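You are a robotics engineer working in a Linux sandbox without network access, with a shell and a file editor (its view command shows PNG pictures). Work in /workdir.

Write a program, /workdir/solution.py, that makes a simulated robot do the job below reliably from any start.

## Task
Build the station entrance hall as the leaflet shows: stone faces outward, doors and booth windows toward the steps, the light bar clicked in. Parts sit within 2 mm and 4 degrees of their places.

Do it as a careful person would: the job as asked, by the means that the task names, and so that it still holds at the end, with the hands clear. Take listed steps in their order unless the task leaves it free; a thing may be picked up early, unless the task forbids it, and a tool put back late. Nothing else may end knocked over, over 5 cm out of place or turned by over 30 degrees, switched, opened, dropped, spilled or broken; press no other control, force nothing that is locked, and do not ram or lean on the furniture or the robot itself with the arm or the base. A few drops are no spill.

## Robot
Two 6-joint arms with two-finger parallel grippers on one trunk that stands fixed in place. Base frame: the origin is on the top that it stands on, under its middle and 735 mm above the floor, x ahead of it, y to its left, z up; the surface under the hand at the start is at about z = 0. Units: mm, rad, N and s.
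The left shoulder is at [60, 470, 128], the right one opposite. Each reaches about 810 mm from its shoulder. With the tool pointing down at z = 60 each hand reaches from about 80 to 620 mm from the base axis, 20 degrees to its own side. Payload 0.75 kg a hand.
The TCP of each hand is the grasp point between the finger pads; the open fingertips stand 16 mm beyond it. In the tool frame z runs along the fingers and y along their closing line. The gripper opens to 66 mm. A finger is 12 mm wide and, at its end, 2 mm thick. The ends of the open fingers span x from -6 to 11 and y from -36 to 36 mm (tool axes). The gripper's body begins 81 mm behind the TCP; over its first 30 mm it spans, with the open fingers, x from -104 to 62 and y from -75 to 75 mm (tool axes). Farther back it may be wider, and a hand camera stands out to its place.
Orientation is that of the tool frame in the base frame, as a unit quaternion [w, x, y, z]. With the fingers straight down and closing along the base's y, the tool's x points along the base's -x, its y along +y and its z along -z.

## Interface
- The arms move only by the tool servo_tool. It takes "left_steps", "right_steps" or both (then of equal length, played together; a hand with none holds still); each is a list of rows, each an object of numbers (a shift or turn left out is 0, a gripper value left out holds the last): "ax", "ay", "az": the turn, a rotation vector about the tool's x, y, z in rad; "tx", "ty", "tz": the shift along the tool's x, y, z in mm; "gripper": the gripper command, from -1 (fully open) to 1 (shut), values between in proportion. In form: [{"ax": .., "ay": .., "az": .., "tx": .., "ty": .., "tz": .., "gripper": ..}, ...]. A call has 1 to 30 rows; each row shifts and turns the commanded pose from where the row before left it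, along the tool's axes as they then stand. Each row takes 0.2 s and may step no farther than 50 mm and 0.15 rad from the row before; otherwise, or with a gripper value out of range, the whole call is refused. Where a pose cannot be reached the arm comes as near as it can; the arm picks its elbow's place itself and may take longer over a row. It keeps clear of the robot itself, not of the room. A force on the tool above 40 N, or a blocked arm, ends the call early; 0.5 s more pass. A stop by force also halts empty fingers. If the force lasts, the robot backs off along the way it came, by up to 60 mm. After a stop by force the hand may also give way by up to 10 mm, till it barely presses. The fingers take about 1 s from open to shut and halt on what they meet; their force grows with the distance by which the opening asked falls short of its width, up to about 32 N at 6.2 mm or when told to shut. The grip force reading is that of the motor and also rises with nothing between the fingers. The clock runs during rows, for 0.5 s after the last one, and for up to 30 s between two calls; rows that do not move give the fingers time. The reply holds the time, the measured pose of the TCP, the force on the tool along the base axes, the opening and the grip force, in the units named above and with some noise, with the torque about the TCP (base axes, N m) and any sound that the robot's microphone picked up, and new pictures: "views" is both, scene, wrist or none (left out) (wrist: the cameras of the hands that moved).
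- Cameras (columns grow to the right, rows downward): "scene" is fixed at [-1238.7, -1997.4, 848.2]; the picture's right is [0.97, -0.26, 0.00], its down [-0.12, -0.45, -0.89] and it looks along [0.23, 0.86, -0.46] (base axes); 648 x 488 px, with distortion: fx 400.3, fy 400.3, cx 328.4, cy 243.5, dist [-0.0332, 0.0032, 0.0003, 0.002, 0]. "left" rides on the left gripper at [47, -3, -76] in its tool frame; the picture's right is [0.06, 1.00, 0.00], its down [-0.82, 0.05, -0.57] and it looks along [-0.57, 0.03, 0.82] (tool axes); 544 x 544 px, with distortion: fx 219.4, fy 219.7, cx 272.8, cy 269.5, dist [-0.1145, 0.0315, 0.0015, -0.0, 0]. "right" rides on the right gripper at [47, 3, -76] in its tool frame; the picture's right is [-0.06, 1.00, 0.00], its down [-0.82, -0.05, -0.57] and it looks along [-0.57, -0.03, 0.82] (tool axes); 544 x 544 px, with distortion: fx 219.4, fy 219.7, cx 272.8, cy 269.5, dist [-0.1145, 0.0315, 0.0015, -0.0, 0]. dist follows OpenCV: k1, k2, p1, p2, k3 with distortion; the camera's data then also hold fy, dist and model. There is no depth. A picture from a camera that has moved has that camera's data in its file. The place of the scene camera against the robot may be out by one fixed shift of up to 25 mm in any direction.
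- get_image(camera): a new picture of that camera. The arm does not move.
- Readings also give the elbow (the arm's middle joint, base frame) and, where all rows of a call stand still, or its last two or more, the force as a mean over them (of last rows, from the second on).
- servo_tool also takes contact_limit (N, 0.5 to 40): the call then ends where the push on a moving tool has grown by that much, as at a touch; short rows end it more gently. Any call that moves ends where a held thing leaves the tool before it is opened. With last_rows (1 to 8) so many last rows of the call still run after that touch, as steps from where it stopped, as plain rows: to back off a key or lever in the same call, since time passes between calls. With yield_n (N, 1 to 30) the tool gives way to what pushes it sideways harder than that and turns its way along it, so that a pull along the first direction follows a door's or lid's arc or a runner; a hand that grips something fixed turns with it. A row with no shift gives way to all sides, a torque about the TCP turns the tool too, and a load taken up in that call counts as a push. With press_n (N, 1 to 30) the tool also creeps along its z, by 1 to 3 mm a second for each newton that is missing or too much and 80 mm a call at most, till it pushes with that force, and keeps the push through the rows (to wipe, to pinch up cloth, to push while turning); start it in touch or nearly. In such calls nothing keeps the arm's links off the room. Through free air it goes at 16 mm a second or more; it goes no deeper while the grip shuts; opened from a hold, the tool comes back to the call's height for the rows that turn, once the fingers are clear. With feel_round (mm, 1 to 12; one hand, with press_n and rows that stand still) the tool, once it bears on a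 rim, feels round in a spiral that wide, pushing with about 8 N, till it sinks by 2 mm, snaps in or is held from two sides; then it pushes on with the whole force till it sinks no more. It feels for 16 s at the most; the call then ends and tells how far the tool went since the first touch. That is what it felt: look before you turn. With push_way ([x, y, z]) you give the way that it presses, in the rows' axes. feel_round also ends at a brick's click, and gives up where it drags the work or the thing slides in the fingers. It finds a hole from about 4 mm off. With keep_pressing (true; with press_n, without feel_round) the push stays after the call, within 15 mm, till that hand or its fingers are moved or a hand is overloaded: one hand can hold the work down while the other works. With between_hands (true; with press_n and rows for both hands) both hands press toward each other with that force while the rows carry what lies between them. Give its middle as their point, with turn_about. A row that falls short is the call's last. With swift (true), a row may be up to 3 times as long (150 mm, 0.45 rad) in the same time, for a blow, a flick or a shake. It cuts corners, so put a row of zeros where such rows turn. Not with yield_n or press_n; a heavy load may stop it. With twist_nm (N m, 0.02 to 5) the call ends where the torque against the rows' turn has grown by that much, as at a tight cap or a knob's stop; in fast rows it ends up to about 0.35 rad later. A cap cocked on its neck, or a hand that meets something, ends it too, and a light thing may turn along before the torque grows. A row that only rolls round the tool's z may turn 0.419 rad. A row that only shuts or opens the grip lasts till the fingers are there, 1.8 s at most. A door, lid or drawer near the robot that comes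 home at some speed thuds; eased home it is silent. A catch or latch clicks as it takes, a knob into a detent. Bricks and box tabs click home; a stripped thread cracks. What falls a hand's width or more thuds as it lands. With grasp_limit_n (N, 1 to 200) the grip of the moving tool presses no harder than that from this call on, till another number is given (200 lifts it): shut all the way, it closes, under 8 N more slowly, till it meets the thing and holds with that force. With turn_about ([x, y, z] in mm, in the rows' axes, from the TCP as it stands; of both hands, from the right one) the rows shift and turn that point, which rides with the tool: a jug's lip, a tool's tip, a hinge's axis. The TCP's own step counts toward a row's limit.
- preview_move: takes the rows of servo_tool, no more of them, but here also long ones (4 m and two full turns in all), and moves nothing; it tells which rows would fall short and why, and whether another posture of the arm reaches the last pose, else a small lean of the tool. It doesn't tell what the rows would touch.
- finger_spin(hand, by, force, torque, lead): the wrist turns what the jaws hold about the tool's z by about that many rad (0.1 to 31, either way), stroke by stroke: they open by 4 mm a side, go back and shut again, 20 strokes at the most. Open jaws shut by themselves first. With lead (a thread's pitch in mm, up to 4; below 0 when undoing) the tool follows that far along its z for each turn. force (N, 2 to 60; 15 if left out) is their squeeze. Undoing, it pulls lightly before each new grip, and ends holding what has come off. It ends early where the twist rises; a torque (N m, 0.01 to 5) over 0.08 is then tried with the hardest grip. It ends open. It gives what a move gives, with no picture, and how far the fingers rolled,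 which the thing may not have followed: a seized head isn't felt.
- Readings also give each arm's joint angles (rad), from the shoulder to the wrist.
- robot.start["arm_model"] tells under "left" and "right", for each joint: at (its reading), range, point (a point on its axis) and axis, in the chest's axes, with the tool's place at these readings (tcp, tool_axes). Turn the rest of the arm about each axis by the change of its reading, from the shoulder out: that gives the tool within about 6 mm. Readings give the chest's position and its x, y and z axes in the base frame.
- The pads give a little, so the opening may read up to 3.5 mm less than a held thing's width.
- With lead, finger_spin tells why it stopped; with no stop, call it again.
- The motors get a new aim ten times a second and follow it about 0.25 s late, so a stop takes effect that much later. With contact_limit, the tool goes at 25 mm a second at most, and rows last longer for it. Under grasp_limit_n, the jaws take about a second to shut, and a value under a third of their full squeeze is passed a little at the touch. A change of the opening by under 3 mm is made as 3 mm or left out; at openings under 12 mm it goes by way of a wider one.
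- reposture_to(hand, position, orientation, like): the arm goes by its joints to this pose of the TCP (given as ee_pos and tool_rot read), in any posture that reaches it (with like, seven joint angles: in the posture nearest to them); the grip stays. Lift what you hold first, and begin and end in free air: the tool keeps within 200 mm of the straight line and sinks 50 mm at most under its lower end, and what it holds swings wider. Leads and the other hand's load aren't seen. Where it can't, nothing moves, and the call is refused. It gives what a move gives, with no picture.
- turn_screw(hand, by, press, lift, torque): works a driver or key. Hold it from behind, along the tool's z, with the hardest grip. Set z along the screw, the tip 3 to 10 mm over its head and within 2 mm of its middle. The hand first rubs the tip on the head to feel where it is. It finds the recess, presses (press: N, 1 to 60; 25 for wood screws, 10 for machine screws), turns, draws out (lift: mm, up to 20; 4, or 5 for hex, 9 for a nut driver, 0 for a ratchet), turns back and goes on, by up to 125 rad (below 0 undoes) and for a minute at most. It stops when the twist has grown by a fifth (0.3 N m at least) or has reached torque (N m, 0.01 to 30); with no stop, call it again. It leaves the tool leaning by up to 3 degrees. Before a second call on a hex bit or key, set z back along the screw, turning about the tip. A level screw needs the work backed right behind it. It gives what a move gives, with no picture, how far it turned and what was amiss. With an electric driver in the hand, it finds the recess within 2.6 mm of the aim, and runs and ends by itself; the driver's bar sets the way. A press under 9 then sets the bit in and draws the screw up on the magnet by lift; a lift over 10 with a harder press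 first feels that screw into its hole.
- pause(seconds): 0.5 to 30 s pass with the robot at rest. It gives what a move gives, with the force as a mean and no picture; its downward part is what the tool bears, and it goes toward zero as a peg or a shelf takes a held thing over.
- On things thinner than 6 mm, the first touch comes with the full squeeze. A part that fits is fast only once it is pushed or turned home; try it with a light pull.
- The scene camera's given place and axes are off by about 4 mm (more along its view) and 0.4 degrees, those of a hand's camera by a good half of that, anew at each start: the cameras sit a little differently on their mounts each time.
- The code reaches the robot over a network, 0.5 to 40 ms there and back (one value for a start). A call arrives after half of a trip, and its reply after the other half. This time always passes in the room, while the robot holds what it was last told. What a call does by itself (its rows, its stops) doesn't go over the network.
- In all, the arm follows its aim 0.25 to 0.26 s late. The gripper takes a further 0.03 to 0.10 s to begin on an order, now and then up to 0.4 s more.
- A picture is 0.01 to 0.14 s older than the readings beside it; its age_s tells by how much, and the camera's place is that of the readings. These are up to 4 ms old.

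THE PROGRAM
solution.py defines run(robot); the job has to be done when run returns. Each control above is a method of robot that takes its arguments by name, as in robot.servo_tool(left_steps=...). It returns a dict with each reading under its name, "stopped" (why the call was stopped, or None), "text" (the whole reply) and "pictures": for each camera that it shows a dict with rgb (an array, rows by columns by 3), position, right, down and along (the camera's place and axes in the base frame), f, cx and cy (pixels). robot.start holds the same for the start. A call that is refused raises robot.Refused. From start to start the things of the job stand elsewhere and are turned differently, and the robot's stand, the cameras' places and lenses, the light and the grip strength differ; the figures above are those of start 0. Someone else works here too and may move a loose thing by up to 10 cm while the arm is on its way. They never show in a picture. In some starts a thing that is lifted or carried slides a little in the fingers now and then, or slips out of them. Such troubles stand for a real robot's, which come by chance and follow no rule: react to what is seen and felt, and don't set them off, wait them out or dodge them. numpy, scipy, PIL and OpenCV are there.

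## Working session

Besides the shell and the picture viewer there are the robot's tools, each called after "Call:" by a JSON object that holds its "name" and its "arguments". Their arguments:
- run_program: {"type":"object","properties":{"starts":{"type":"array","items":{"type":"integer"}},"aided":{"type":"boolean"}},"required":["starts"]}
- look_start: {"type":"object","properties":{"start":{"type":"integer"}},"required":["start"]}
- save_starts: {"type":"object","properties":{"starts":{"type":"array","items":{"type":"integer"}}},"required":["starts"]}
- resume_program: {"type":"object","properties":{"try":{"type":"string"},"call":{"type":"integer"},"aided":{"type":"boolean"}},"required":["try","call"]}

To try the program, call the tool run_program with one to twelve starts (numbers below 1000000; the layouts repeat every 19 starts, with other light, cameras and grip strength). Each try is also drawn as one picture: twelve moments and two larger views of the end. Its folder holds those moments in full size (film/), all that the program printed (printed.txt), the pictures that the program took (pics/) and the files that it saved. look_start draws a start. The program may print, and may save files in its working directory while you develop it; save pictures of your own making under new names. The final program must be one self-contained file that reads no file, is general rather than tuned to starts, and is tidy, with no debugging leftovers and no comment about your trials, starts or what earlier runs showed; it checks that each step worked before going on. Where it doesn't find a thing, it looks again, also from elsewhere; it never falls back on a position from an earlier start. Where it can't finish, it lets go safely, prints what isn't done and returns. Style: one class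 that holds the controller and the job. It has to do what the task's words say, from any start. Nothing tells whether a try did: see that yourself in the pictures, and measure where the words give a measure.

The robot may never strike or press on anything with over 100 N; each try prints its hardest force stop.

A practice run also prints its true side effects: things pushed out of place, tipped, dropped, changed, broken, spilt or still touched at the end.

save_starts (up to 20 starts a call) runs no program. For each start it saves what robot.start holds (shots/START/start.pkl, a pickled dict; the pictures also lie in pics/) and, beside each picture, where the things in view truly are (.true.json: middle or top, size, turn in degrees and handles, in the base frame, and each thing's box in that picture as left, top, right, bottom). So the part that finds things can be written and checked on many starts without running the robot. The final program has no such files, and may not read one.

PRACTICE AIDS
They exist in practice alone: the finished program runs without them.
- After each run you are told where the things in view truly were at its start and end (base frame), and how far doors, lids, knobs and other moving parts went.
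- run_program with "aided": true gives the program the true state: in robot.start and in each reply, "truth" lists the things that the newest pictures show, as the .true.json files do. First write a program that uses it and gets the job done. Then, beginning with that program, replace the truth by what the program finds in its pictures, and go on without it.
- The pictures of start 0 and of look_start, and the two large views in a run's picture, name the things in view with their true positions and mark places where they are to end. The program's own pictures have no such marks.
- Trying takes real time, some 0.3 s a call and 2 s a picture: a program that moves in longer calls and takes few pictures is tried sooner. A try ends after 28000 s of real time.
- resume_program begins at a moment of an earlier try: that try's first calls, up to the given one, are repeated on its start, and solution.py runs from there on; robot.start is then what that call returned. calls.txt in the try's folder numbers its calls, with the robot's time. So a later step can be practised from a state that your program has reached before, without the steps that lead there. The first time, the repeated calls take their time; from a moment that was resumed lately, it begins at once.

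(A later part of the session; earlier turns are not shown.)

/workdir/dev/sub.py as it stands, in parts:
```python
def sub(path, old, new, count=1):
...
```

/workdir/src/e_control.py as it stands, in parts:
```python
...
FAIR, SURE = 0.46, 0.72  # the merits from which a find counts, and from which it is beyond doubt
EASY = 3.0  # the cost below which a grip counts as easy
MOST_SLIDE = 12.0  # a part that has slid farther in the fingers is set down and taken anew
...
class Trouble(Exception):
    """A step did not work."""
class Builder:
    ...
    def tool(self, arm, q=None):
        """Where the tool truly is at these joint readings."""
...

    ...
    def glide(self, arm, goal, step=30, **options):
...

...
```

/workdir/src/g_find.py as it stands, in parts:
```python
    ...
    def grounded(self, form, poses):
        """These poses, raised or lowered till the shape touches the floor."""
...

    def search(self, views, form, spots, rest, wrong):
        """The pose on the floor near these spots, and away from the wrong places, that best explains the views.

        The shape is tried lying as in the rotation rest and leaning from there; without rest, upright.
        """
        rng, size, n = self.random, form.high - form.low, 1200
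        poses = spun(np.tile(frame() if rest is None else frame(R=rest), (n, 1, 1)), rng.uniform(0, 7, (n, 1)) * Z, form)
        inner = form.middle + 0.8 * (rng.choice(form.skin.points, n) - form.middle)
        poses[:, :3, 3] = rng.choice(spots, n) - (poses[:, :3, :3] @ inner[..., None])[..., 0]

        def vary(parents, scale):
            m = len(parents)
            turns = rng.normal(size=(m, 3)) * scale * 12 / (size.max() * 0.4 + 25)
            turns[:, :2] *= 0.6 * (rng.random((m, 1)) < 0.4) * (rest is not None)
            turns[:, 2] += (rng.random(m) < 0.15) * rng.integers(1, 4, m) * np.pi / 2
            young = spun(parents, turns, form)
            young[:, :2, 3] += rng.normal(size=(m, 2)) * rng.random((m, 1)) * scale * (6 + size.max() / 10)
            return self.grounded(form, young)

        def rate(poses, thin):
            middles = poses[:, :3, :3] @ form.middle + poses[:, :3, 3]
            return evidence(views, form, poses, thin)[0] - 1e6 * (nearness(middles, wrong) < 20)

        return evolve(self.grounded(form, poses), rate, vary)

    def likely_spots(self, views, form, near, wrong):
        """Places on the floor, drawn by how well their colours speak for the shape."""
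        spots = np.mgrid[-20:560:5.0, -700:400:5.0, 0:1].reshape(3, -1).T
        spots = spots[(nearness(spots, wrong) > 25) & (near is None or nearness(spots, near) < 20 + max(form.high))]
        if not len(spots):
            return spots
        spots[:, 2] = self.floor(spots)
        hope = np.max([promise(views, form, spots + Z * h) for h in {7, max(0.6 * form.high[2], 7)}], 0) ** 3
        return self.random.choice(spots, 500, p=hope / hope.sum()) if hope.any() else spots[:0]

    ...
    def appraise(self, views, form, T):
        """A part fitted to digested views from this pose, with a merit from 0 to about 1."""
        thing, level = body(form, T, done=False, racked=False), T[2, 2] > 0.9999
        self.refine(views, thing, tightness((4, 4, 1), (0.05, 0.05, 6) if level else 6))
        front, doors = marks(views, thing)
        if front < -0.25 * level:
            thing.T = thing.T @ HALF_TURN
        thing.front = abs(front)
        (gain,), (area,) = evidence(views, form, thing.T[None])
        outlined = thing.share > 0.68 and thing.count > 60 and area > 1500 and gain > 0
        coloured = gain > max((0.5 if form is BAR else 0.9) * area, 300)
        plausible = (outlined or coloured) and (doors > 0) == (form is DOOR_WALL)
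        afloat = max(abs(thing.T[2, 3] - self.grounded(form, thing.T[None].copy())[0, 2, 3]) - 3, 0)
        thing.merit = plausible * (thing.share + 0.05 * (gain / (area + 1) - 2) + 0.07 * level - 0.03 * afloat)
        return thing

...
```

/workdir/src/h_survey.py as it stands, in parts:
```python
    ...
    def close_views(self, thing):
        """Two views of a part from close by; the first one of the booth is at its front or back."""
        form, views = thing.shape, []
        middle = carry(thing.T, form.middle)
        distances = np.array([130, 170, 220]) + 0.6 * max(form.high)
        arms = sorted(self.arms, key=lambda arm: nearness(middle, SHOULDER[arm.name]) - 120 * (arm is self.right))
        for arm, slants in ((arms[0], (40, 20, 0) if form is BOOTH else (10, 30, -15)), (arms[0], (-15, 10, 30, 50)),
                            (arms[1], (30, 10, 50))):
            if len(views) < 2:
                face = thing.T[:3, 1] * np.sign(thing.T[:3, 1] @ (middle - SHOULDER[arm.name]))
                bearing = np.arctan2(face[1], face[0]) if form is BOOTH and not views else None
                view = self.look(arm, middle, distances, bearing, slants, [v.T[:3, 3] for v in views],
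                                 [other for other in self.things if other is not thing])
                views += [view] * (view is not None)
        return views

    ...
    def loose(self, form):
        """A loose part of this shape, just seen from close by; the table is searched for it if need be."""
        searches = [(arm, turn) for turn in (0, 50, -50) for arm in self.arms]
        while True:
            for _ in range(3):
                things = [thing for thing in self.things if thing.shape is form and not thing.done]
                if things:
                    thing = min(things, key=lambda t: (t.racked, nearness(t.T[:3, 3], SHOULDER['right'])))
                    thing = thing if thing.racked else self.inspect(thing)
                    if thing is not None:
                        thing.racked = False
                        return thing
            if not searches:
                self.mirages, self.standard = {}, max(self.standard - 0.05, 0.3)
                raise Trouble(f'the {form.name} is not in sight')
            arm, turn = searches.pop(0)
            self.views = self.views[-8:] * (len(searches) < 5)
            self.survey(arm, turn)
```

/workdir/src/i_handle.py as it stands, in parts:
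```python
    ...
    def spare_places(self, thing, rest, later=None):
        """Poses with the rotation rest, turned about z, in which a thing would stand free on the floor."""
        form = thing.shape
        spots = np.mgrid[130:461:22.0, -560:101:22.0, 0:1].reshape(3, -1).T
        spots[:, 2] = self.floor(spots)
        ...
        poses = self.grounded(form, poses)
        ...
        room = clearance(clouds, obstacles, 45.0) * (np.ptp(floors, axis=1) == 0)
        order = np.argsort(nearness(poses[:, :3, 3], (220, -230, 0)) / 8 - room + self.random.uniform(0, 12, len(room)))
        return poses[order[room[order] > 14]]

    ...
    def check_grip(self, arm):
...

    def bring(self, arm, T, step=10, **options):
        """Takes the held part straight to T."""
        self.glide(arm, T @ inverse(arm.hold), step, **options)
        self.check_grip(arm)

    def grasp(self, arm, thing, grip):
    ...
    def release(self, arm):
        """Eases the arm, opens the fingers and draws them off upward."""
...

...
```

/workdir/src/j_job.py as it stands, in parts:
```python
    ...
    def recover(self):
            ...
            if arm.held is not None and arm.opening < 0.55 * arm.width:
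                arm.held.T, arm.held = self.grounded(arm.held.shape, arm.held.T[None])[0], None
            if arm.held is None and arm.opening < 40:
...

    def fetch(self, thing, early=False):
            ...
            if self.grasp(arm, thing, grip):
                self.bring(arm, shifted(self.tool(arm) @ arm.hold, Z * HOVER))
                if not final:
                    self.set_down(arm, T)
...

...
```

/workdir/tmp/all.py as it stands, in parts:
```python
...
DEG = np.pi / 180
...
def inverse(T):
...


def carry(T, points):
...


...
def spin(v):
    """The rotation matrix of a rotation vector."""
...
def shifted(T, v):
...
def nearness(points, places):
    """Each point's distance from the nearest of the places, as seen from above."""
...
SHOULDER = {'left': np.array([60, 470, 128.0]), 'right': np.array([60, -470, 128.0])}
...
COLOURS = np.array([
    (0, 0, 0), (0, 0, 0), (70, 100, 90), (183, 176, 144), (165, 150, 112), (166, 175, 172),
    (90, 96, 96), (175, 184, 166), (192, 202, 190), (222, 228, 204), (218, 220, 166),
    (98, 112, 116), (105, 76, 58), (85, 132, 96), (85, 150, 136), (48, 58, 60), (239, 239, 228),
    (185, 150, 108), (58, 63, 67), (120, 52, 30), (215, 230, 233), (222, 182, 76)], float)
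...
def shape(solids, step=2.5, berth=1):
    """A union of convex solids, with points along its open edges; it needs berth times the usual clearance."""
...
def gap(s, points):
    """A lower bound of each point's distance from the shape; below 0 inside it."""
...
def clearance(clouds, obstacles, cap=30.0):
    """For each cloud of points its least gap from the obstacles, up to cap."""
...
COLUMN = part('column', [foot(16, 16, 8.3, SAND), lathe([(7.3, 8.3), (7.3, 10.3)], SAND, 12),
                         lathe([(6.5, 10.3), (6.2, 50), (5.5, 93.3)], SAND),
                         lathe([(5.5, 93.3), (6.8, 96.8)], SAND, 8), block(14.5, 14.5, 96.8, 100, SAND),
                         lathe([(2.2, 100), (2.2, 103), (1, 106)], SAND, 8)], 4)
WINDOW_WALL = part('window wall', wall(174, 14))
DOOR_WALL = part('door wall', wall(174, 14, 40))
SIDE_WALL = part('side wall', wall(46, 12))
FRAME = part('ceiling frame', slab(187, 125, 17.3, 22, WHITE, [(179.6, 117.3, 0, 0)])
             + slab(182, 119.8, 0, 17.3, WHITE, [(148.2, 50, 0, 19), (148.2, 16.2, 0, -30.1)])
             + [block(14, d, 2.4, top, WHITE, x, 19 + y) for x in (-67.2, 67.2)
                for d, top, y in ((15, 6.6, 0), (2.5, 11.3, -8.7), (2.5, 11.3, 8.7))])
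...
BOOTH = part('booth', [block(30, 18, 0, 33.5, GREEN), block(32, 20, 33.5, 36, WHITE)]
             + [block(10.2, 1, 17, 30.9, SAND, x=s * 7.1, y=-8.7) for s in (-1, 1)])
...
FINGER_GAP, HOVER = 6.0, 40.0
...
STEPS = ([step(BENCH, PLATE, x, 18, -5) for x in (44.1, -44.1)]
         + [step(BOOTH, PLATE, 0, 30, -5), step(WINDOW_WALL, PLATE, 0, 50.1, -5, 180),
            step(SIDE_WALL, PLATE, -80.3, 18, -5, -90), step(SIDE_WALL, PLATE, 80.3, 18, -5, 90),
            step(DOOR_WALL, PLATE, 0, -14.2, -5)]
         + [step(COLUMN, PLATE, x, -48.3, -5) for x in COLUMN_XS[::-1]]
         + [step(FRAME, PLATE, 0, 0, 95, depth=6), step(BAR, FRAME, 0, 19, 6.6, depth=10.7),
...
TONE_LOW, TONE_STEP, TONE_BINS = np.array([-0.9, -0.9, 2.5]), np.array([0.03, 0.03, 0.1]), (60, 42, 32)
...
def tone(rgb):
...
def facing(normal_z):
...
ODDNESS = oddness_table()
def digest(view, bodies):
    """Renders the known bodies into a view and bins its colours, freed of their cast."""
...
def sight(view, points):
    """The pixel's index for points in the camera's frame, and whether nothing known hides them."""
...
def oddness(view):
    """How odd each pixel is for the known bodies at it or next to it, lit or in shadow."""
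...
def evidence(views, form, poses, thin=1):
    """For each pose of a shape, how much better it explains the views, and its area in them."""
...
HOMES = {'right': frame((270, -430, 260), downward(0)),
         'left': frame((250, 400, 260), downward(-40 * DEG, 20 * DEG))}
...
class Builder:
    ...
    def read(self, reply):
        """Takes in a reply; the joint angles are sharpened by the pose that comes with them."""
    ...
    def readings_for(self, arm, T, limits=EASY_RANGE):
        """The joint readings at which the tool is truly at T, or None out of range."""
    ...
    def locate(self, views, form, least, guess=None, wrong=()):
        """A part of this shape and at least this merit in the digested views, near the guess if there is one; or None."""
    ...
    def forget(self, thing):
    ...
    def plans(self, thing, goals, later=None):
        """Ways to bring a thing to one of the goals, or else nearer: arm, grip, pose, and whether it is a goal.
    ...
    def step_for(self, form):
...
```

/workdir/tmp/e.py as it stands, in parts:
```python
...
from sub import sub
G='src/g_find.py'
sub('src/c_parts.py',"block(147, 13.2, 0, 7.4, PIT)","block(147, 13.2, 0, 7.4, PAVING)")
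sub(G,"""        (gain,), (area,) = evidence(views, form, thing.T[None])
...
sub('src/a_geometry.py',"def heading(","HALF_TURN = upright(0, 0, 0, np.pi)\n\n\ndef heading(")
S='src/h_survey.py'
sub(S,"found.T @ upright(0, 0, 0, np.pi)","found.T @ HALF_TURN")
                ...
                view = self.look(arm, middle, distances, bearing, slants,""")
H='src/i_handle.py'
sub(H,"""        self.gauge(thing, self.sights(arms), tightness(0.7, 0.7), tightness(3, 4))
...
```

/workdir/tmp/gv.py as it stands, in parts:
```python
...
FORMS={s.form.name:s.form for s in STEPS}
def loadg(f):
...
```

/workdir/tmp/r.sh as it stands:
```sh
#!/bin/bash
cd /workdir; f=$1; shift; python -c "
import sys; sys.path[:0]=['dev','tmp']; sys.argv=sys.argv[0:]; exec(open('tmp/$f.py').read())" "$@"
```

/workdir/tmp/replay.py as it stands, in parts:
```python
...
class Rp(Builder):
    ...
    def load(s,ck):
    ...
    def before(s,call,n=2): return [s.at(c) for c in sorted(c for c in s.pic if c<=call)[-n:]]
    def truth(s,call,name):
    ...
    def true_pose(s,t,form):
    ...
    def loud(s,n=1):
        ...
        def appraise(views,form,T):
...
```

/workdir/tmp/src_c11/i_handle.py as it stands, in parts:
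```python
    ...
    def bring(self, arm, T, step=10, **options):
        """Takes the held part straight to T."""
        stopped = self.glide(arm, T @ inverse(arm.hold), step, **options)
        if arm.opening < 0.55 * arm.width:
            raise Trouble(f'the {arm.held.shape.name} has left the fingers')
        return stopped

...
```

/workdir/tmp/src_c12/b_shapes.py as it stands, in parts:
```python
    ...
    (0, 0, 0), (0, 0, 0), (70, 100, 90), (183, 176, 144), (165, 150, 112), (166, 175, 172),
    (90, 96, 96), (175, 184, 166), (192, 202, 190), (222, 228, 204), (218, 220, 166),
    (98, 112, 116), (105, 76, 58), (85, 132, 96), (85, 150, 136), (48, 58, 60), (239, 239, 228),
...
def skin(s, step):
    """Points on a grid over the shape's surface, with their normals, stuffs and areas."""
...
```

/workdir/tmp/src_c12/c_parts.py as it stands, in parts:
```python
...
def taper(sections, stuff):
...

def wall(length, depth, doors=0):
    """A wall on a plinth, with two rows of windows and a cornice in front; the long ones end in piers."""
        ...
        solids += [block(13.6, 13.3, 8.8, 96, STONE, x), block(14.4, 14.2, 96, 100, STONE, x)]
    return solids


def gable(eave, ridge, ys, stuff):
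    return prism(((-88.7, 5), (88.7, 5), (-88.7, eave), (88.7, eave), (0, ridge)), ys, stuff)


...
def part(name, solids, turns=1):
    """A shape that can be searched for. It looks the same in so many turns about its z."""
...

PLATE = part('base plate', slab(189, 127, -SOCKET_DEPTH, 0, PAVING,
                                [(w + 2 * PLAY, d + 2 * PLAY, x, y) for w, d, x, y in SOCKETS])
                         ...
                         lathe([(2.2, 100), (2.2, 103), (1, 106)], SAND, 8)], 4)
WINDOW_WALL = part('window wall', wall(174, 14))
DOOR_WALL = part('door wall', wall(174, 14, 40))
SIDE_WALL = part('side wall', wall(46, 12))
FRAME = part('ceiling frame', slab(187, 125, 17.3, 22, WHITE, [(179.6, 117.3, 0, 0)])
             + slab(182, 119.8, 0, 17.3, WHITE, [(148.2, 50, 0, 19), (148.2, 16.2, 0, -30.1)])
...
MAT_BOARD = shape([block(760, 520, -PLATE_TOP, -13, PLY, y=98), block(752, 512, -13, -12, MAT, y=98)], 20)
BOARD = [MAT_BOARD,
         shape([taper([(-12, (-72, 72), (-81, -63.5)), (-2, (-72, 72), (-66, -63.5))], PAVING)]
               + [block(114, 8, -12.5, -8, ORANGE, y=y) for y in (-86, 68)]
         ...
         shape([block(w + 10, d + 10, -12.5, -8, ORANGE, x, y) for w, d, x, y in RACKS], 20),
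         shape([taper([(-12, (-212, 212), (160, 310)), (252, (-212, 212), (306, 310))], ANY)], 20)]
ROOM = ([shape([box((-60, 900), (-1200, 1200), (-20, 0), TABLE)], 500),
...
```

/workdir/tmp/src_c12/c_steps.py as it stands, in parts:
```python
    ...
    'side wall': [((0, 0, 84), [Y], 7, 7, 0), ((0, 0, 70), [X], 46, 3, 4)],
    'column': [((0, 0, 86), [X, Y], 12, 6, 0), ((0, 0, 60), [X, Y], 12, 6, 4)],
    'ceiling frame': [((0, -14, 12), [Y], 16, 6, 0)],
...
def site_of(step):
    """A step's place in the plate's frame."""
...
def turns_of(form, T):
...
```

View /workdir/start0/pics/000_scene.png

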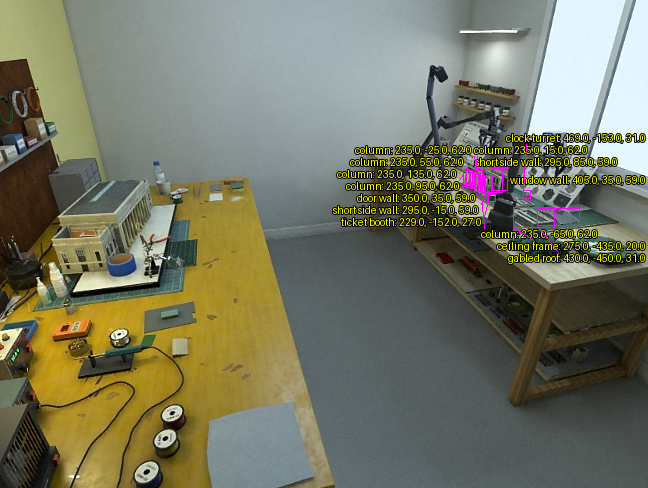

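```bash
cd /workdir && cat > tmp/t2.py <<'E'
from replay import *
def tones_of(v,form,T,side):
    sk=form.skin; k=(sk.stuffs==STONE)&(sk.normals[:,1]*side>.9)
    P=carry(inverse(v.T)@T,sk.points[k]); n=(inverse(v.T)@T)[:3,1]*side
    px,seen,d=sight(v,P); sl=-(P@n)/d; seen&=sl>.3
    if seen.sum()<8: return None
    t=TONE_LOW+(np.array(np.unravel_index(v.bins[px[seen]],TONE_BINS)).T+.5)*TONE_STEP
    return np.r_[np.median(t,0),seen.sum()]
print('STONE',tone(COLOURS[STONE])+[.01,-.08,-.66],'SAND',tone(COLOURS[SAND])+[.01,-.08,-.66],'TABLE',tone(COLOURS[TABLE])+[.01,-.08,-.66],'CREAM',tone(COLOURS[CREAM])+[.01,-.08,-.66])
for run,ck,call,form in (('042_start74',356,387,WINDOW_WALL),('042_start73',431,441,SIDE_WALL),('042_start78',277,303,WINDOW_WALL)):
    s=Rp(run); s.load(ck); V=s.before(call)
    t=min(s.truth(call,form.name),key=lambda t:t['centre'][0]); T=s.true_pose(t,form)
    s.forget(min([x for x in s.things if x.shape is form and not x.done],key=lambda x:x.racked))
    for v in V:
        digest(v,s.scenery+s.things); print(run,'table inner',tones_of(v,form,T,1),'outer',tones_of(v,form,T,-1))
import glob
for run in ('041_start58','041_start61','041_start64'):
  for f in sorted(glob.glob('runs/%s/g/*gauge*wall*'%run))[::3]:
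    g=loadg(f); form=FORMS[g['name']]
    for v in g['views']:
        v.image=v.image[...,::-1] if 0 else v.image
        digest(v,g['others']); a,b=tones_of(v,form,g['T'],1),tones_of(v,form,g['T'],-1)
        if a is not None or b is not None: print(f[5:],v.hand,'inner',a,'outer',b)
E
bash tmp/r.sh t2
```

```text
STONE [-0.04 -0.18  4.53] SAND [ 0.   -0.36  4.66] TABLE [ 0.05 -0.28  4.48] CREAM [-0.02 -0.19  4.74]
042_start74 table inner None outer None
042_start74 table inner None outer None
042_start73 table inner None outer None
042_start73 table inner None outer None
042_start78 table inner None outer None
042_start78 table inner None outer None
041_start58/g/0310_gauge_windowwall.pkl left inner [ 0.01 -0.29  4.65 51.  ] outer None
041_start58/g/0341_gauge_sidewall.pkl left inner None outer [-0.05 -0.14  4.45 62.  ]
041_start58/g/0360_gauge_sidewall.pkl left inner None outer [-0.05 -0.14  4.45 71.  ]
041_start58/g/0389_gauge_sidewall.pkl left inner [ 0.01 -0.29  4.35 59.  ] outer None
041_start58/g/0418_gauge_doorwall.pkl left inner [-0.02 -0.17  5.15 18.  ] outer None
041_start58/g/0442_gauge_doorwall.pkl left inner [-0.02 -0.17  5.15 17.  ] outer None
041_start58/g/0463_gauge_doorwall.pkl left inner [-0.02 -0.14  5.05 19.  ] outer None
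041_start61/g/0288_gauge_windowwall.pkl left inner [ 0.01 -0.29  4.75 55.  ] outer None
041_start61/g/0304_gauge_windowwall.pkl left inner [ 0.01 -0.29  4.75 57.  ] outer None
041_start61/g/0335_gauge_sidewall.pkl left inner None outer [-0.05 -0.17  4.45 60.  ]
041_start61/g/0364_gauge_sidewall.pkl left inner [ 0.01 -0.26  4.55 61.  ] outer None
041_start61/g/0398_gauge_doorwall.pkl left inner [-0.05 -0.15  5.25 34.  ] outer None
041_start61/g/0414_gauge_doorwall.pkl left inner [-0.05 -0.14  5.15 19.  ] outer None
041_start64/g/0268_gauge_windowwall.pkl left inner [ 0.01 -0.29  4.75 55.  ] outer None
041_start64/g/0284_gauge_windowwall.pkl left inner [ 0.01 -0.29  4.75 57.  ] outer None
041_start64/g/0316_gauge_sidewall.pkl left inner None outer [-0.05 -0.17  4.45 61.  ]
041_start64/g/0350_gauge_sidewall.pkl left inner [ 0.01 -0.23  4.95 62.  ] outer None
041_start64/g/0366_gauge_sidewall.pkl left inner [ 0.01 -0.26  4.55 71.  ] outer None
041_start64/g/0398_gauge_doorwall.pkl left inner None outer [-0.02 -0.17  4.55 40.  ]
041_start64/g/0419_gauge_doorwall.pkl left inner None outer [ 0.01 -0.17  4.55 45.  ]
```

```bash
cd /workdir && cat > tmp/t2.py <<'E'
from replay import *
def parts(v,form,T):
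    sk=form.skin; M=inverse(v.T)@T; P=carry(M,sk.points); px,seen,d=sight(v,P); sl=np.maximum(-(P*(sk.normals@M[:3,:3].T)).sum(1),0)/d
    w=seen*sl*sk.areas*(v.lens[0]/np.maximum(d,100))**2; lv=facing(sk.normals@T[2,:3])
    g=oddness(v)[px]-ODDNESS[sk.stuffs,lv,v.bins[px]]
    t=TONE_LOW+(np.array(np.unravel_index(v.bins[px],TONE_BINS)).T+.5)*TONE_STEP
    for st in np.unique(sk.stuffs):
        for nm,k in (('top',sk.normals[:,2]>.9),('inner',sk.normals[:,1]>.9),('outer',sk.normals[:,1]<-.9),('end',abs(sk.normals[:,0])>.9)):
            k=k&(sk.stuffs==st)&(w>0)
            if w[k].sum()>60: print('    stuff',st,nm,'w %.0f gain %.2f'%(w[k].sum(),w[k]@g[k]/w[k].sum()),np.median(t[k],0),'bg odd %.2f'%np.median(oddness(v)[px][k]))
for run,ck,call,form in (('042_start74',356,387,WINDOW_WALL),('042_start73',431,441,SIDE_WALL),('042_start78',277,303,WINDOW_WALL)):
    s=Rp(run); s.load(ck); V=s.before(call)
    t=min(s.truth(call,form.name),key=lambda t:t['centre'][0]); T=s.true_pose(t,form)
    s.forget(min([x for x in s.things if x.shape is form and not x.done],key=lambda x:x.racked))
    for v in V:
        digest(v,s.scenery+s.things); print(run,v.share,v.count); parts(v,form,T)
print(tone(COLOURS[STONE]))
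E
bash tmp/r.sh t2
```

```text
042_start74 0.7957451208729774 218.94056645636877
    stuff 5 top w 1828 gain -2.71 [ 0.01 -0.21  4.7 ] bg odd 1.78
    stuff 5 inner w 226 gain -0.14 [ 0.01 -0.17  4.45] bg odd 1.63
    stuff 7 top w 394 gain 4.35 [-0.05 -0.06  5.25] bg odd 5.00
    stuff 7 inner w 2372 gain -0.98 [ 0.04 -0.29  4.85] bg odd 1.46
    stuff 15 inner w 1467 gain -2.38 [ 0.01 -0.23  4.3 ] bg odd 1.63
042_start74 0.6738967067406478 22.185832891347538
    stuff 5 top w 1838 gain -1.53 [-0.02 -0.14  5.05] bg odd 1.90
    stuff 7 top w 167 gain 4.31 [-0.05 -0.08  5.35] bg odd 5.00
    stuff 7 inner w 310 gain -1.18 [ 0.01 -0.17  5.05] bg odd 1.33
    stuff 15 inner w 219 gain -3.92 [ 0.01 -0.2   5.05] bg odd 0.96
042_start73 0.8182211913765016 233.095944890546
    stuff 7 top w 1188 gain -0.51 [-0.   -0.15  4.8 ] bg odd 1.85
    stuff 7 inner w 579 gain -1.08 [ 0.04 -0.29  4.85] bg odd 1.56
    stuff 7 end w 325 gain -0.38 [ 0.01 -0.2   4.75] bg odd 0.86
    stuff 15 inner w 210 gain -2.67 [ 0.04 -0.26  4.65] bg odd 1.30
042_start73 0.786974153371259 365.9087452032238
    stuff 7 top w 1268 gain 0.03 [-0.02 -0.14  4.8 ] bg odd 1.87
    stuff 7 inner w 610 gain -1.10 [ 0.04 -0.29  4.85] bg odd 1.56
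    stuff 7 end w 215 gain -0.76 [ 0.03 -0.23  4.75] bg odd 0.73
    stuff 15 inner w 221 gain -2.42 [ 0.04 -0.26  4.65] bg odd 1.56
042_start78 0.8553351855907146 194.30446589464236
    stuff 5 top w 1768 gain -3.28 [ 0.01 -0.23  4.35] bg odd 1.56
    stuff 5 inner w 171 gain 0.60 [-0.   -0.17  4.35] bg odd 2.16
    stuff 7 top w 422 gain 3.57 [-0.05 -0.08  5.25] bg odd 3.90
    stuff 7 inner w 1671 gain -0.90 [ 0.04 -0.26  4.85] bg odd 1.37
    stuff 15 inner w 1038 gain -2.49 [ 0.03 -0.27  4.15] bg odd 1.65
042_start78 0.8012255858959724 399.4676344725914
    stuff 5 top w 1832 gain -3.01 [ 0.01 -0.23  4.45] bg odd 1.67
    stuff 5 inner w 160 gain 1.03 [-0.02 -0.14  4.35] bg odd 2.40
    stuff 7 inner w 1504 gain -0.95 [ 0.04 -0.26  4.85] bg odd 1.29
    stuff 15 inner w 1021 gain -1.96 [ 0.04 -0.26  4.05] bg odd 2.04
[-0.05 -0.1   5.19]
```

```bash
cd /workdir && cp -r src tmp/src_c13 && cat tmp/det.py tmp/dall.sh && python - <<'E'
import sys; sys.path.insert(0,'dev')
from sub import sub
sub('src/b_shapes.py','(222, 228, 204)','(208, 208, 170)')
sub('src/c_parts.py','''SIDE_WALL = part('side wall', wall(46, 12))
''','''SIDE_WALL = wall('side wall', 46, 12)
''')
sub('src/c_parts.py','''part('window wall', wall(174, 14))''','''wall('window wall', 174, 14)''')
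sub('src/c_parts.py','''part('door wall', wall(174, 14, 40))''','''wall('door wall', 174, 14, 40)''')
s=open('src/c_parts.py').read()
a=s.index('def wall('); b=s.index('def gable(')
w=s[a:b]; s=s[:a]+s[b:]
w=w.replace('def wall(length, depth, doors=0):','def wall(name, length, depth, doors=0):').replace('    return solids\n','''    s = part(name, solids)
    s.skin.stuffs[(s.skin.stuffs == STONE) & (s.skin.normals[:, 1] > 0.9)] = CREAM  # its inner face is plain
    ledge = (s.skin.stuffs == PAVING) & (s.skin.normals[:, 2] > 0.9)  # from above its top shows, not its plinth
    s.skin.points[ledge] = s.skin.points[ledge] * (1, 0.4, 0) + Z * 100
    s.skin.stuffs[ledge], s.skin.areas[ledge] = STONE, 0.4 * s.skin.areas[ledge]
    return s
''')
i=s.index("PLATE = part(")
s=s[:i]+w+s[i:]
open('src/c_parts.py','w').write(s)
E
cat > tmp/t2.py <<'E'
from replay import *
ims=[]
for run,ck,call,form in (('042_start74',356,387,WINDOW_WALL),('042_start73',431,441,SIDE_WALL),('042_start78',277,303,WINDOW_WALL)):
    s=Rp(run); s.load(ck); V=s.before(call); print(run,[(v.arm.name,round(v.share,2),int(v.count)) for v in V])
    t=min(s.truth(call,form.name),key=lambda t:t['centre'][0]); print(t['centre'],t['yaw'],t['tilt']); T=s.true_pose(t,form)
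    s.forget(min([x for x in s.things if x.shape is form and not x.done],key=lambda x:x.racked))
    for v in V: digest(v,s.scenery+s.things)
    s.loud(); s.appraise(V,form,T); ims+=s.shown
    print([ (evidence([v],form,T[None])) for v in V])
    s.locate(V,form,.46,T)
cv2.imwrite('tmp/m.png',np.vstack(ims))
E
bash tmp/r.sh t2
```

```text
"""offline replay of a survey: plate detection, calibration, detection"""
import sys; sys.path[:0]=['dev','tmp']
from gt import *
ORDER=[ROOF,FRAME,DOOR_WALL,WINDOW_WALL,SIDE_WALL,SIDE_WALL]+[COLUMN]*6+[BAR,TURRET,BOOTH,BENCH,BENCH,DOME]
def judge(n,form,T):
    c=carry(T,form.middle); C=[t for t in TR[n] if SH.get(t['name']) is form]
    tilt=np.degrees(np.arccos(np.clip(T[2,2],-1,1)))
    if not C: return 'no truth %s yaw %.0f tilt %.0f'%(c.round(),heading(T)/DEG,tilt),False
    t=min(C,key=lambda t:np.linalg.norm(t['centre']-c)); m=360/form.turns if form is not DOME else 1e-3; dy=(heading(T)/DEG-t['yaw']+m/2)%m-m/2
    bad=np.linalg.norm(c-t['centre'])>4 or (abs(dy)>6 and t['tilt']<40) or abs(tilt-t['tilt'])>8
    return 'd %s yaw %.1f tilt %.0f/%d'%((c-t['centre']).round(1),dy,tilt,t['tilt']),bad
class Fake(Builder):
    def __init__(s,n):
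        s.n=n; s.d=load(n); s.start=pickle.load(open(f'shots/{n}/start.pkl','rb')); Builder.__init__(s,s); s.true=scenery(n)[-1].T; s.rows_=[]
    def get_image(s,camera): return dict(pictures={camera:s.p})
    def view(s,i):
        s.p=s.d['pics'][i]; arm=s.right if s.p['hand']=='right' else s.left; arm.q=s.p['q']; v=s.snap(arm); v.n=i
        W=s.plate.T@inverse(s.true) if s.plate else np.eye(4); k=HANDS.index(arm.name)
        v.screens=hand_bodies(s.tool(arm),66)+hand_bodies(W@s.p['tools'][1-k],66); return v
    def appraise(s,views,form,T):
        thing=super().appraise(views,form,T); (gain,),(area,)=evidence(views,form,thing.T[None]); s.note(form,thing,gain,area); return thing
    def note(s,form,thing,gain,area):
        thing.text='%d %-13s area %6.0f q %5.2f share %.2f merit %.2f '%(s.n,form.name,area,gain/(area+1),thing.share,thing.merit); t,bad=judge(s.n,form,s.true@inverse(s.plate.T)@thing.T); thing.text+=t+' BAD'*bool(bad)
        print('   ',thing.text,flush=True)
    def first(s):
        v=s.view(0); ok=s.find_plate(v); print(s.n,'plate',ok and d6(offset(s.plate.T,s.true)),'%.2f'%v.share); return v
    def reg(s,v):
        n=len(s.fixes); s.register(v); ok=len(s.fixes)>n; e=d6(offset(s.true@inverse(s.plate.T)@v.T,s.d['pics'][v.n]['Tfit']))
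        return '%d:%s%.2f(%.0f)'%(v.n,'' if ok else 'NO',v.share,np.linalg.norm(e[:3]))
if __name__=='__main__':
  for n in map(int,sys.argv[1:]):
    b=Fake(n); t0=time.time(); V=[b.first()]; out=[]
    for i in range(1,14): V.append(b.view(i)); out.append(b.reg(V[-1]))
    print(n,' '.join(out),'%.0fs'%(time.time()-t0)); missing=list(ORDER)
    for rnd in range(2):
        for v in V: digest(v,b.scenery+b.things)
        for strict in(True,False):
          for form in b.missing():
            th=b.locate(V,form,strict=strict)
            if th:
                print(th.text,'TAKEN'); b.things.append(th); missing=[f for i,f in enumerate(missing) if i!=[g is form for g in missing].index(True)]
                for v in V: paint(v,[th])
        if rnd==0:
            out=[]
            for i in range(14,21): V.append(b.view(i)); out.append(b.reg(V[-1]))
            print(n,'left',' '.join(out),'%.0fs'%(time.time()-t0))
    print(n,'missing',[f.name for f in missing],'%.0fs'%(time.time()-t0))
    W=b.true@inverse(b.plate.T); pickle.dump([(t.shape.name,W@t.T) for t in b.things],open('tmp/lay/%d.pkl'%n,'wb'))
export OMP_NUM_THREADS=1
python3 tmp/det.py 0 2 4 6 8 10 12 14 16 18 > tmp/dA.txt 2>&1 & python3 tmp/det.py 1 3 5 7 9 11 13 15 17 > tmp/dB.txt 2>&1; wait; cat tmp/dA.txt tmp/dB.txt > tmp/d.txt
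042_start74 [('right', np.float64(0.8), 218), ('right', np.float64(0.67), 22)]
[134.0, -105.0, 50.0] 118.0 0
  merit 0.00 share 0.61 n 289 gain/area 0.84 area 8836 marks [0. 0.] [ 131.7 -103.3   55.2] yaw 118 tilt 0
[(array([2713.06]), array([6078.56])), (array([4129.44]), array([2504.38]))]
  merit 0.00 share 0.61 n 289 gain/area 0.84 area 8836 marks [0. 0.] [ 131.7 -103.3   55.2] yaw 118 tilt 0
  merit 0.00 share 0.47 n 218 gain/area -0.10 area 8190 marks [0. 0.] [ 161.2 -159.    57.4] yaw 118 tilt 0
  merit 0.00 share 0.32 n 85 gain/area 0.26 area 2965 marks [0. 0.] [ 206.2 -245.7   61.1] yaw 115 tilt 6
  merit 0.00 share 0.26 n 19 gain/area 0.18 area 596 marks [0. 0.] [ 167.4 -312.2   13.4] yaw -90 tilt 96
  merit 0.00 share 0.62 n 5 gain/area 1.02 area 223 marks [0. 0.] [ 203.7 -292.6   60.1] yaw 107 tilt 176
  merit 0.00 share 0.82 n 4 gain/area -0.05 area 161 marks [0. 0.] [ 197.  -264.7  100.3] yaw -16 tilt 87
  merit 0.07 share 0.36 n 8 gain/area 1.66 area 428 marks [0. 0.] [ 167.5 -312.4   35.7] yaw -86 tilt 98
  merit 0.00 share 0.27 n 14 gain/area -1.67 area 312 marks [0. 0.] [127.   44.   94.9] yaw -68 tilt 80
042_start73 [('right', np.float64(0.82), 233), ('right', np.float64(0.79), 365)]
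[161.0, -224.0, 50.0] 91.0 0
  merit 0.00 share 0.68 n 97 gain/area -0.93 area 4882 marks [0. 0.] [ 164.1 -224.8   50.3] yaw 91 tilt 0
[(array([-1289.29]), array([2333.88])), (array([-594.27]), array([2342.86]))]
  merit 0.00 share 0.68 n 97 gain/area -0.93 area 4882 marks [0. 0.] [ 164.1 -224.8   50.3] yaw 91 tilt 0
  merit 0.00 share 0.27 n 0 gain/area -1.65 area 45 marks [0. 0.] [117.8 -88.1  50. ] yaw -4 tilt 0
  merit -0.00 share 0.00 n 0 gain/area 0.00 area 0 marks [0. 0.] [138.  -76.8  50.6] yaw -98 tilt 0
  merit 0.00 share 0.35 n 1 gain/area -1.56 area 44 marks [0. 0.] [131.9 -89.8  23.4] yaw 87 tilt 109
  merit 0.00 share 0.16 n 0 gain/area 0.63 area 17 marks [0. 0.] [119.3 -84.4  51.1] yaw 6 tilt 176
  merit -0.00 share 0.00 n 0 gain/area 0.73 area 16 marks [0. 0.] [131.  -90.3  25.8] yaw 15 tilt 87
  merit -0.00 share 0.00 n 0 gain/area 1.12 area 51 marks [0. 0.] [135.6 -77.8  27.3] yaw 171 tilt 69
  merit -0.00 share 0.00 n 0 gain/area 0.00 area 0 marks [0. 0.] [ 97.9 -66.9  28. ] yaw -67 tilt 96
042_start78 [('right', np.float64(0.86), 194), ('right', np.float64(0.8), 399)]
[172.0, -235.0, 50.0] 90.0 0
  merit 0.70 share 0.68 n 183 gain/area 1.00 area 9041 marks [0. 0.] [ 172.1 -234.8   49.8] yaw 90 tilt 0
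[(array([4751.96]), array([4708.67])), (array([4111.47]), array([4334.07]))]
  merit 0.70 share 0.68 n 183 gain/area 1.00 area 9041 marks [0. 0.] [ 172.1 -234.8   49.8] yaw 90 tilt 0
```

```bash
cd /workdir && python - <<'E'
import sys; sys.path.insert(0,'dev')
from sub import sub
# work area and scenery
sub('src/g_find.py','''        spots = np.mgrid[-20:560:5.0, -700:400:5.0, 0:1].reshape(3, -1).T
''','''        spots = np.mgrid[-20:560:5.0, -700:300:5.0, 0:1].reshape(3, -1).T
''')
sub('src/g_find.py','''        plausible = (outlined or coloured) and (doors > 0) == (form is DOOR_WALL)
''','''        middle = carry(thing.T, form.middle)
        free = clearance(middle[None, None], self.scenery)[0] > 0 and abs(middle[1] - self.plate.T[1, 3]) < WORK_REACH
        plausible = free and (outlined or coloured) and (doors > 0) == (form is DOOR_WALL)
''')
sub('src/e_control.py','''EASY = 3.0 ''','''WORK_REACH = 490.0  # parts are taken to lie no farther to the left or right of the plate
EASY = 3.0 ''')
sub('src/h_survey.py','''key=lambda t: (t.racked, nearness(t.T[:3, 3], SHOULDER['right'])))''','''key=lambda t: (t.racked, nearness(t.T[:3, 3], self.plate.T[:3, 3])))''')
sub('src/h_survey.py','''        """Two views of a part from close by; the first one of the booth is at its front or back."""
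        form, views = thing.shape, []
        middle = carry(thing.T, form.middle)
        distances = np.array([130, 170, 220]) + 0.6 * max(form.high)
''','''        """Two views of a part from close by, low ones of a tall part; the first one of the booth is at its front or back."""
        form, views, tall = thing.shape, [], abs(thing.T[2, 2]) * thing.shape.high[2] > 60
        middle = carry(thing.T, form.middle)
        distances = np.array([130, 170, 220]) + 0.6 * max(form.high) + 40 * tall
''')
sub('src/h_survey.py','''        for arm, slants in ((arms[0], (40, 20, 0) if form is BOOTH else (10, 30, -15)), (arms[0], (-15, 10, 30, 50)),
                            (arms[1], (30, 10, 50))):
''','''        for arm, slants in ((arms[0], (40, 20, 0) if tall or form is BOOTH else (10, 30, -15)),
                            (arms[0], (30, -20, 10, 50) if tall else (-15, 10, 30, 50)), (arms[1], (30, 10, 50))):
''')
sub('src/i_handle.py','''        order = np.argsort(nearness(poses[:, :3, 3], (220, -230, 0)) / 8 - room + self.random.uniform(0, 12, len(room)))
''','''        faint = (floors[:, 0] == 0) * ('wall' in form.name or form is COLUMN)  # these hardly show against the table
        order = np.argsort(nearness(poses[:, :3, 3], (220, -230, 0)) / 8 - room + 60 * faint
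                           + self.random.uniform(0, 12, len(room)))
''')
sub('src/i_handle.py','''        self.glide(arm, T @ inverse(arm.hold), step, **options)
        self.check_grip(arm)
''','''        stopped = self.glide(arm, T @ inverse(arm.hold), step, **options)
        self.check_grip(arm)
        return stopped
''')
sub('src/i_handle.py','''        """Takes the held part straight to T."""''','''        """Takes the held part straight to T; returns why the robot stopped early, if it did."""''')
sub('src/j_job.py','''                self.bring(arm, shifted(self.tool(arm) @ arm.hold, Z * HOVER))
''','''                if self.bring(arm, shifted(self.tool(arm) @ arm.hold, Z * HOVER)):
                    self.release(arm)
                    raise Trouble(f'the {form.name} does not come up')
''')
E
grep -n "DROP\|Setback\|inspect\|take \|set down" runs/042_start66/log.txt | sed -n 1,200p | cut -c1-190 | tail -32
```

```text
151:#299 468s c115 DROP window wall from [398.  38.  39.]
152:Setback: the window wall has left the fingers.
153:#310 485s c117 inspect window wall merit 0.68 share 0.63 front 3.2 at (405.0 34.2 63.2) yaw -89.7 tilt 0.0 truth [406.  33.  62.] -90 2
154:#310 485s c117 take right window wall point [ 0  0 84] axis [0. 1. 0.] cost 0.4 tool z [ 0.    0.34 -0.94] x [0.01 0.94 0.34]
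182:#356 548s c129 take right side wall point [ 0  0 84] axis [0. 1. 0.] cost 0.1 tool z [ 0.    0.17 -0.98] x [0.01 0.98 0.17]
204:#395 605s c138 take right side wall point [ 0  0 84] axis [-0. -1. -0.] cost 0.4 tool z [ 0.    0.34 -0.94] x [-0.   -0.94 -0.34]
224:#434 661s c149 take right door wall point [ 0  0 84] axis [0. 1. 0.] cost 0.1 tool z [ 0.    0.17 -0.98] x [0.01 0.98 0.17]
244:#471 721s c166 take right column point [ 0  0 86] axis [0. 1. 0.] cost 0.1 tool z [ 0.    0.17 -0.98] x [0.   0.98 0.17]
248:#481 733s c166 DROP column from [229. -59.  38.]
249:Setback: the column has left the fingers.
250:#492 748s c169 inspect column merit 0.80 share 0.70 front 0.0 at (255.8 -110.4 20.8) yaw 21.0 tilt 87.0 truth [ 256. -112.   21.] -157 89
251:#500 772s c180 inspect light bar merit 0.93 share 0.87 front 0.0 at (179.4 -138.9 13.2) yaw -169.6 tilt 8.4 truth [ 180. -139.   12.] 10 6
252:#500 772s c182 take right light bar point [0 0 5] axis [0. 1. 0.] cost 0.0 tool z [ 0.12 -0.08 -0.99] x [0.98 0.17 0.11]
256:#510 790s c182 set down at [ 130. -142.    0.] up [0. 0. 1.]
259:Setback: no grip was found for the column.
260:#525 808s c184 inspect column merit 0.84 share 0.75 front 0.0 at (255.9 -110.4 21.0) yaw 21.1 tilt 88.1 truth [ 256. -112.   21.] -157 89
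261:#527 816s c196 take right column point [ 0  0 86] axis [0. 1. 0.] cost 0.0 tool z [ 0.  0. -1.] x [0.01 1.   0.  ]
265:#536 836s c196 set down at [152. -54.   0.] up [0. 0. 1.]
268:Setback: no grip was found for the column.
269:#552 860s c199 inspect column merit 0.64 share 0.62 front 0.0 at (161.2 -61.1 53.9) yaw 90.3 tilt 0.0 truth [162. -62.  53.] -179 0
270:#552 860s c200 take right column point [ 0  0 86] axis [1. 0. 0.] cost 0.1 tool z [-0.17  0.   -0.98] x [-0.98  0.    0.17]
290:#594 924s c213 inspect column merit 0.87 share 0.77 front 0.0 at (255.9 -110.5 20.7) yaw 21.3 tilt 89.1 truth [ 256. -111.   21.] -157 89
291:Setback: no grip was found for the column.
292:#603 947s c224 inspect column merit 0.88 share 0.78 front 0.0 at (255.9 -110.6 20.8) yaw 21.4 tilt 89.2 truth [ 256. -111.   21.] -157 89
293:Setback: no grip was found for the column.
294:#611 969s c234 inspect column merit 0.88 share 0.78 front 0.0 at (255.8 -110.5 20.9) yaw 21.2 tilt 89.1 truth [ 256. -111.   21.] -157 89
295:Setback: no grip was found for the column.
296:#619 991s c245 inspect column merit 0.87 share 0.77 front 0.0 at (255.9 -110.6 20.9) yaw 21.2 tilt 89.1 truth [ 256. -111.   21.] -157 89
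297:Setback: no grip was found for the column.
298:#627 1013s c255 inspect column merit 0.88 share 0.79 front 0.0 at (255.9 -110.5 20.8) yaw 21.3 tilt 89.2 truth [ 256. -111.   21.] -157 89
299:Setback: no grip was found for the column.
300:#635 1035s c266 inspect column merit 0.88 share 0.79 front 0.0 at (255.8 -110.5 20.9) yaw 21.1 tilt 89.0 truth [ 256. -111.   21.] -157 89
```

```bash
cd /workdir && ls runs/042_start66/pics | tail -12; ls runs/042_start66/ck*; cat tmp/ids.py; python tmp/ids.py 042_start66 2 1 $(ls runs/042_start66/pics | grep png | tail -2 | cut -d_ -f1 | sed 's/^0*//' | tr '\n' ' ')
```

```text
667_right.json
667_right.png
670_right.json
670_right.png
676_right.json
676_right.png
679_right.json
679_right.png
684_right.json
684_right.png
687_right.json
687_right.png
runs/042_start66/ck_117.pkl
runs/042_start66/ck_144.pkl
runs/042_start66/ck_168.pkl
runs/042_start66/ck_195.pkl
runs/042_start66/ck_241.pkl
runs/042_start66/ck_286.pkl
runs/042_start66/ck_320.pkl
runs/042_start66/ck_352.pkl
runs/042_start66/ck_367.pkl
runs/042_start66/ck_392.pkl
runs/042_start66/ck_408.pkl
runs/042_start66/ck_431.pkl
runs/042_start66/ck_446.pkl
runs/042_start66/ck_468.pkl
runs/042_start66/ck_562.pkl
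runs/042_start66/ck_57.pkl
runs/042_start66/ck_585.pkl
runs/042_start66/ck_72.pkl
runs/042_start66/ck_95.pkl
"""ids.py RUN cols scale ids... (whole upper part of the pictures)"""
import sys,glob,cv2,numpy as np
run,cols,s=sys.argv[1],int(sys.argv[2]),float(sys.argv[3]); ims=[]
for i in sys.argv[4:]:
    f=glob.glob('/workdir/runs/%s/pics/%03d_*.png'%(run,int(i)))[0]; im=cv2.imread(f)[40:340,122:422][::-1,::-1]; im=cv2.resize(im,None,fx=s,fy=s,interpolation=cv2.INTER_CUBIC)
    cv2.putText(im,f.split('/')[-1][:-4],(2,14),0,.5,(0,255,255),1); ims.append(im)
ims+=[ims[0]*0]*(-len(ims)%cols)
cv2.imwrite('/workdir/tmp/m.png',np.vstack([np.hstack(ims[k:k+cols]) for k in range(0,len(ims),cols)]))
```

View /workdir/tmp/m.png

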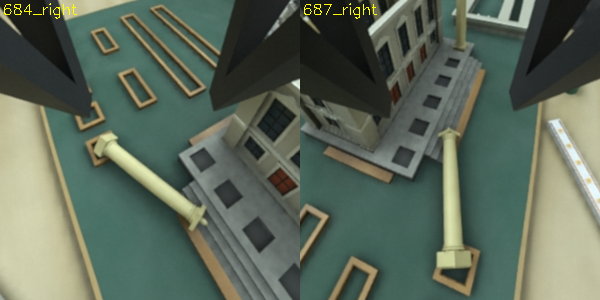

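```bash
cd /workdir && python - <<'E'
import sys; sys.path.insert(0,'dev')
from sub import sub
sub('src/c_steps.py','''((0, 0, 60), [X, Y], 12, 6, 4)]''','''((0, 0, 60), [spin(Z * k * 45 * DEG) @ X for k in range(4)], 12, 6, 4)]''')
E
cat > tmp/t2.py <<'E'
from replay import *
s=Rp('042_start66'); s.load(585); s.park=lambda a:None
for a in s.arms: a.q=s.readings_for(a,HOMES[a.name])
t=[t for t in s.things if t.shape is COLUMN and t.T[2,2]<.5][0]; print(t.T)
goals=turns_of(COLUMN,s.plate.T@site_of(s.step_for(COLUMN)))
t0=time.time()
for arm,g,T,final in islice(s.plans(t,goals),3): print(arm.name,g.point,g.axis,g.cost,T[:3,3],T[2,:3],final,time.time()-t0)
E
bash tmp/r.sh t2
```

```text
[[  0.85   0.38   0.36 229.16]
 [  0.32   0.18  -0.93 -54.97]
 [ -0.42   0.91   0.03  19.32]
 [  0.     0.     0.     1.  ]]
right [ 0  0 60] [-0.71 -0.71 -0.  ] 8.5 [ 218. -230.    9.] [0. 0. 1.] False 3.174482822418213
right [ 0  0 60] [-0.71 -0.71 -0.  ] 10.0 [ 218. -230.    9.] [0. 0. 1.] False 3.191776752471924
right [ 0  0 60] [1. 0. 0.] 10.0 [ 218. -239.   17.] [0. 1. 0.] False 46.739668130874634
```

```bash
cd /workdir && python - <<'E'
import sys; sys.path.insert(0,'dev')
from sub import sub
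sub('src/g_find.py','''        afloat = max(abs(thing.T[2, 3] - self.grounded(form, thing.T[None].copy())[0, 2, 3]) - 3, 0)
''','''        afloat = max(abs(thing.T[2, 3] - self.landed(form, thing.T)[2, 3]) - 3, 0)
''')
sub('src/g_find.py','''    def search(self, views, form, spots, rest, wrong):
''','''    def landed(self, form, T):
        """Where a part comes to rest from T: on the floor, or on its seat if that is high and stands under it."""
        for step in STEPS:
            site = self.plate.T @ site_of(step)
            standing = any(thing.done and thing.shape is (COLUMN if form is FRAME else step.base) for thing in self.things)
            if step.form is form and standing and nearness(T[:3, 3], site[:3, 3]) < 20 and T[2, 3] > site[2, 3] - 10:
                return shifted(T, Z * (site[2, 3] + 3 - T[2, 3]))
        return self.grounded(form, T[None].copy())[0]

    def search(self, views, form, spots, rest, wrong):
''')
sub('src/j_job.py','''arm.held.T, arm.held = self.grounded(arm.held.shape, arm.held.T[None])[0], None''','''arm.held.T, arm.held = self.landed(arm.held.shape, arm.held.T), None''')
E
grep -n "DROP\|Setback\|inspect\|=== step" runs/042_start76/log.txt | cut -c1-190 | tail -12; ls runs/042_start76/ck* | sort -t_ -k3 -n | tail -3
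```

```text
484:Setback: no grip was found for the light bar.
485:#1013 1559s c340 inspect light bar merit 0.59 share 0.67 front 0.0 at (515.2 -64.6 20.1) yaw -90.1 tilt 99.4 truth [ 372. -200.  127.] -90 0 BAD
486:Setback: no grip was found for the light bar.
487:#1021 1581s c348 inspect light bar merit 0.77 share 0.83 front 0.0 at (522.6 -70.1 19.7) yaw 90.5 tilt 158.9 truth [ 372. -200.  127.] -90 0 BAD
488:Setback: no grip was found for the light bar.
489:#1029 1603s c355 inspect light bar merit 0.76 share 0.83 front 0.0 at (522.7 -69.9 19.7) yaw 90.3 tilt 156.1 truth [ 372. -200.  127.] -90 0 BAD
490:Setback: no grip was found for the light bar.
491:#1037 1624s c362 inspect light bar merit 0.76 share 0.85 front 0.0 at (522.7 -69.8 20.2) yaw 90.2 tilt 154.7 truth [ 372. -200.  127.] -90 0 BAD
492:Setback: no grip was found for the light bar.
493:#1045 1645s c369 inspect light bar merit 0.77 share 0.83 front 0.0 at (522.5 -71.0 20.4) yaw 90.5 tilt 153.1 truth [ 372. -200.  127.] -90 0 BAD
494:Setback: no grip was found for the light bar.
495:#1053 1667s c376 inspect light bar merit 0.78 share 0.86 front 0.0 at (522.4 -70.0 21.0) yaw 90.5 tilt 149.0 truth [ 372. -200.  127.] -90 0 BAD
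runs/042_start76/ck_856.pkl
runs/042_start76/ck_890.pkl
runs/042_start76/ck_941.pkl
```

```bash
cd /workdir && python - <<'E'
import sys; sys.path.insert(0,'dev')
from sub import sub
sub('src/g_find.py','''        middle = carry(thing.T, form.middle)
        free = clearance(middle[None, None], self.scenery)[0] > 0 and abs(middle[1] - self.plate.T[1, 3]) < WORK_REACH
''','''        middle = carry(inverse(self.plate.T) @ thing.T, [form.middle])
        free = gap(LEAFLET, middle)[0] > 8 and abs(middle[0, 0]) < WORK_REACH
''')
sub('src/c_parts.py','''BOARD = [MAT_BOARD,
''','''LEAFLET = shape([taper([(-12, (-212, 212), (160, 310)), (252, (-212, 212), (306, 310))], ANY)], 20)
BOARD = [MAT_BOARD,
''')
sub('src/c_parts.py','''         shape([taper([(-12, (-212, 212), (160, 310)), (252, (-212, 212), (306, 310))], ANY)], 20)]''','''         LEAFLET]''')
E
grep -n "DROP\|Setback\|inspect\|=== step" runs/042_start76/log.txt | cut -c1-190 | grep -A8 "DROP light"
sed -i 's/b.locate(V,form,strict=strict)/b.locate(V,form,SURE if strict else FAIR)/' tmp/det.py; sed -i 's/^class Fake(Builder):/class Fake(Builder):\n    pass/' tmp/det.py; head -12 tmp/gt.py
```

```text
478:#943 1418s c292 DROP light bar from [ 355. -208.  152.]
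479:Setback: the light bar has left the fingers.
480:#954 1432s c296 inspect light bar merit 0.56 share 0.63 front 0.0 at (393.7 -199.7 59.4) yaw 100.3 tilt 65.5
481:Setback: no grip was found for the light bar.
482:#963 1452s c310 inspect light bar NONE
483:#1004 1536s c333 inspect light bar merit 0.62 share 0.69 front 0.0 at (515.3 -65.5 19.5) yaw -90.0 tilt 92.9 truth [ 372. -200.  127.] -90 0 BAD
484:Setback: no grip was found for the light bar.
485:#1013 1559s c340 inspect light bar merit 0.59 share 0.67 front 0.0 at (515.2 -64.6 20.1) yaw -90.1 tilt 99.4 truth [ 372. -200.  127.] -90 0 BAD
486:Setback: no grip was found for the light bar.
"""ground truth bodies per layout, refined by edge fit; pickled poses"""
import sys; sys.path[:0]=['dev','tmp']
from lab import *
from data import *
SH={'double bench':BENCH,'ticket booth':BOOTH,'window wall':WINDOW_WALL,'door wall':DOOR_WALL,'short side wall':SIDE_WALL,'column':COLUMN,'ceiling frame':FRAME,'light bar':BAR,'gabled roof':ROOF,'clock turret':TURRET,'dome':DOME}
TR=pickle.load(open('/workdir/tmp/truth.pkl','rb'))
def scenery(n):
    P=upright(352,-200-100*(n in(13,14,15)),21,-90*DEG); return [body(f,np.eye(4)) for f in ROOM]+[body(f,P) for f in BOARD+[PLATE]]
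def truth_bodies(n):
    return [body(SH[t['name']],upright(*t['centre'][:2],t['foot_top_z'][0],t['yaw']*DEG),name=t['name']) for t in TR[n] if t['name'] in SH and not t['tilt']]
def views(d):
    V=[]
```

```bash
cd /workdir && cp tmp/d.txt tmp/d_old.txt; timeout 570 bash tmp/dall.sh; tail -3 tmp/dA.txt tmp/dB.txt
```

```text
tail: option used in invalid context -- 3
```

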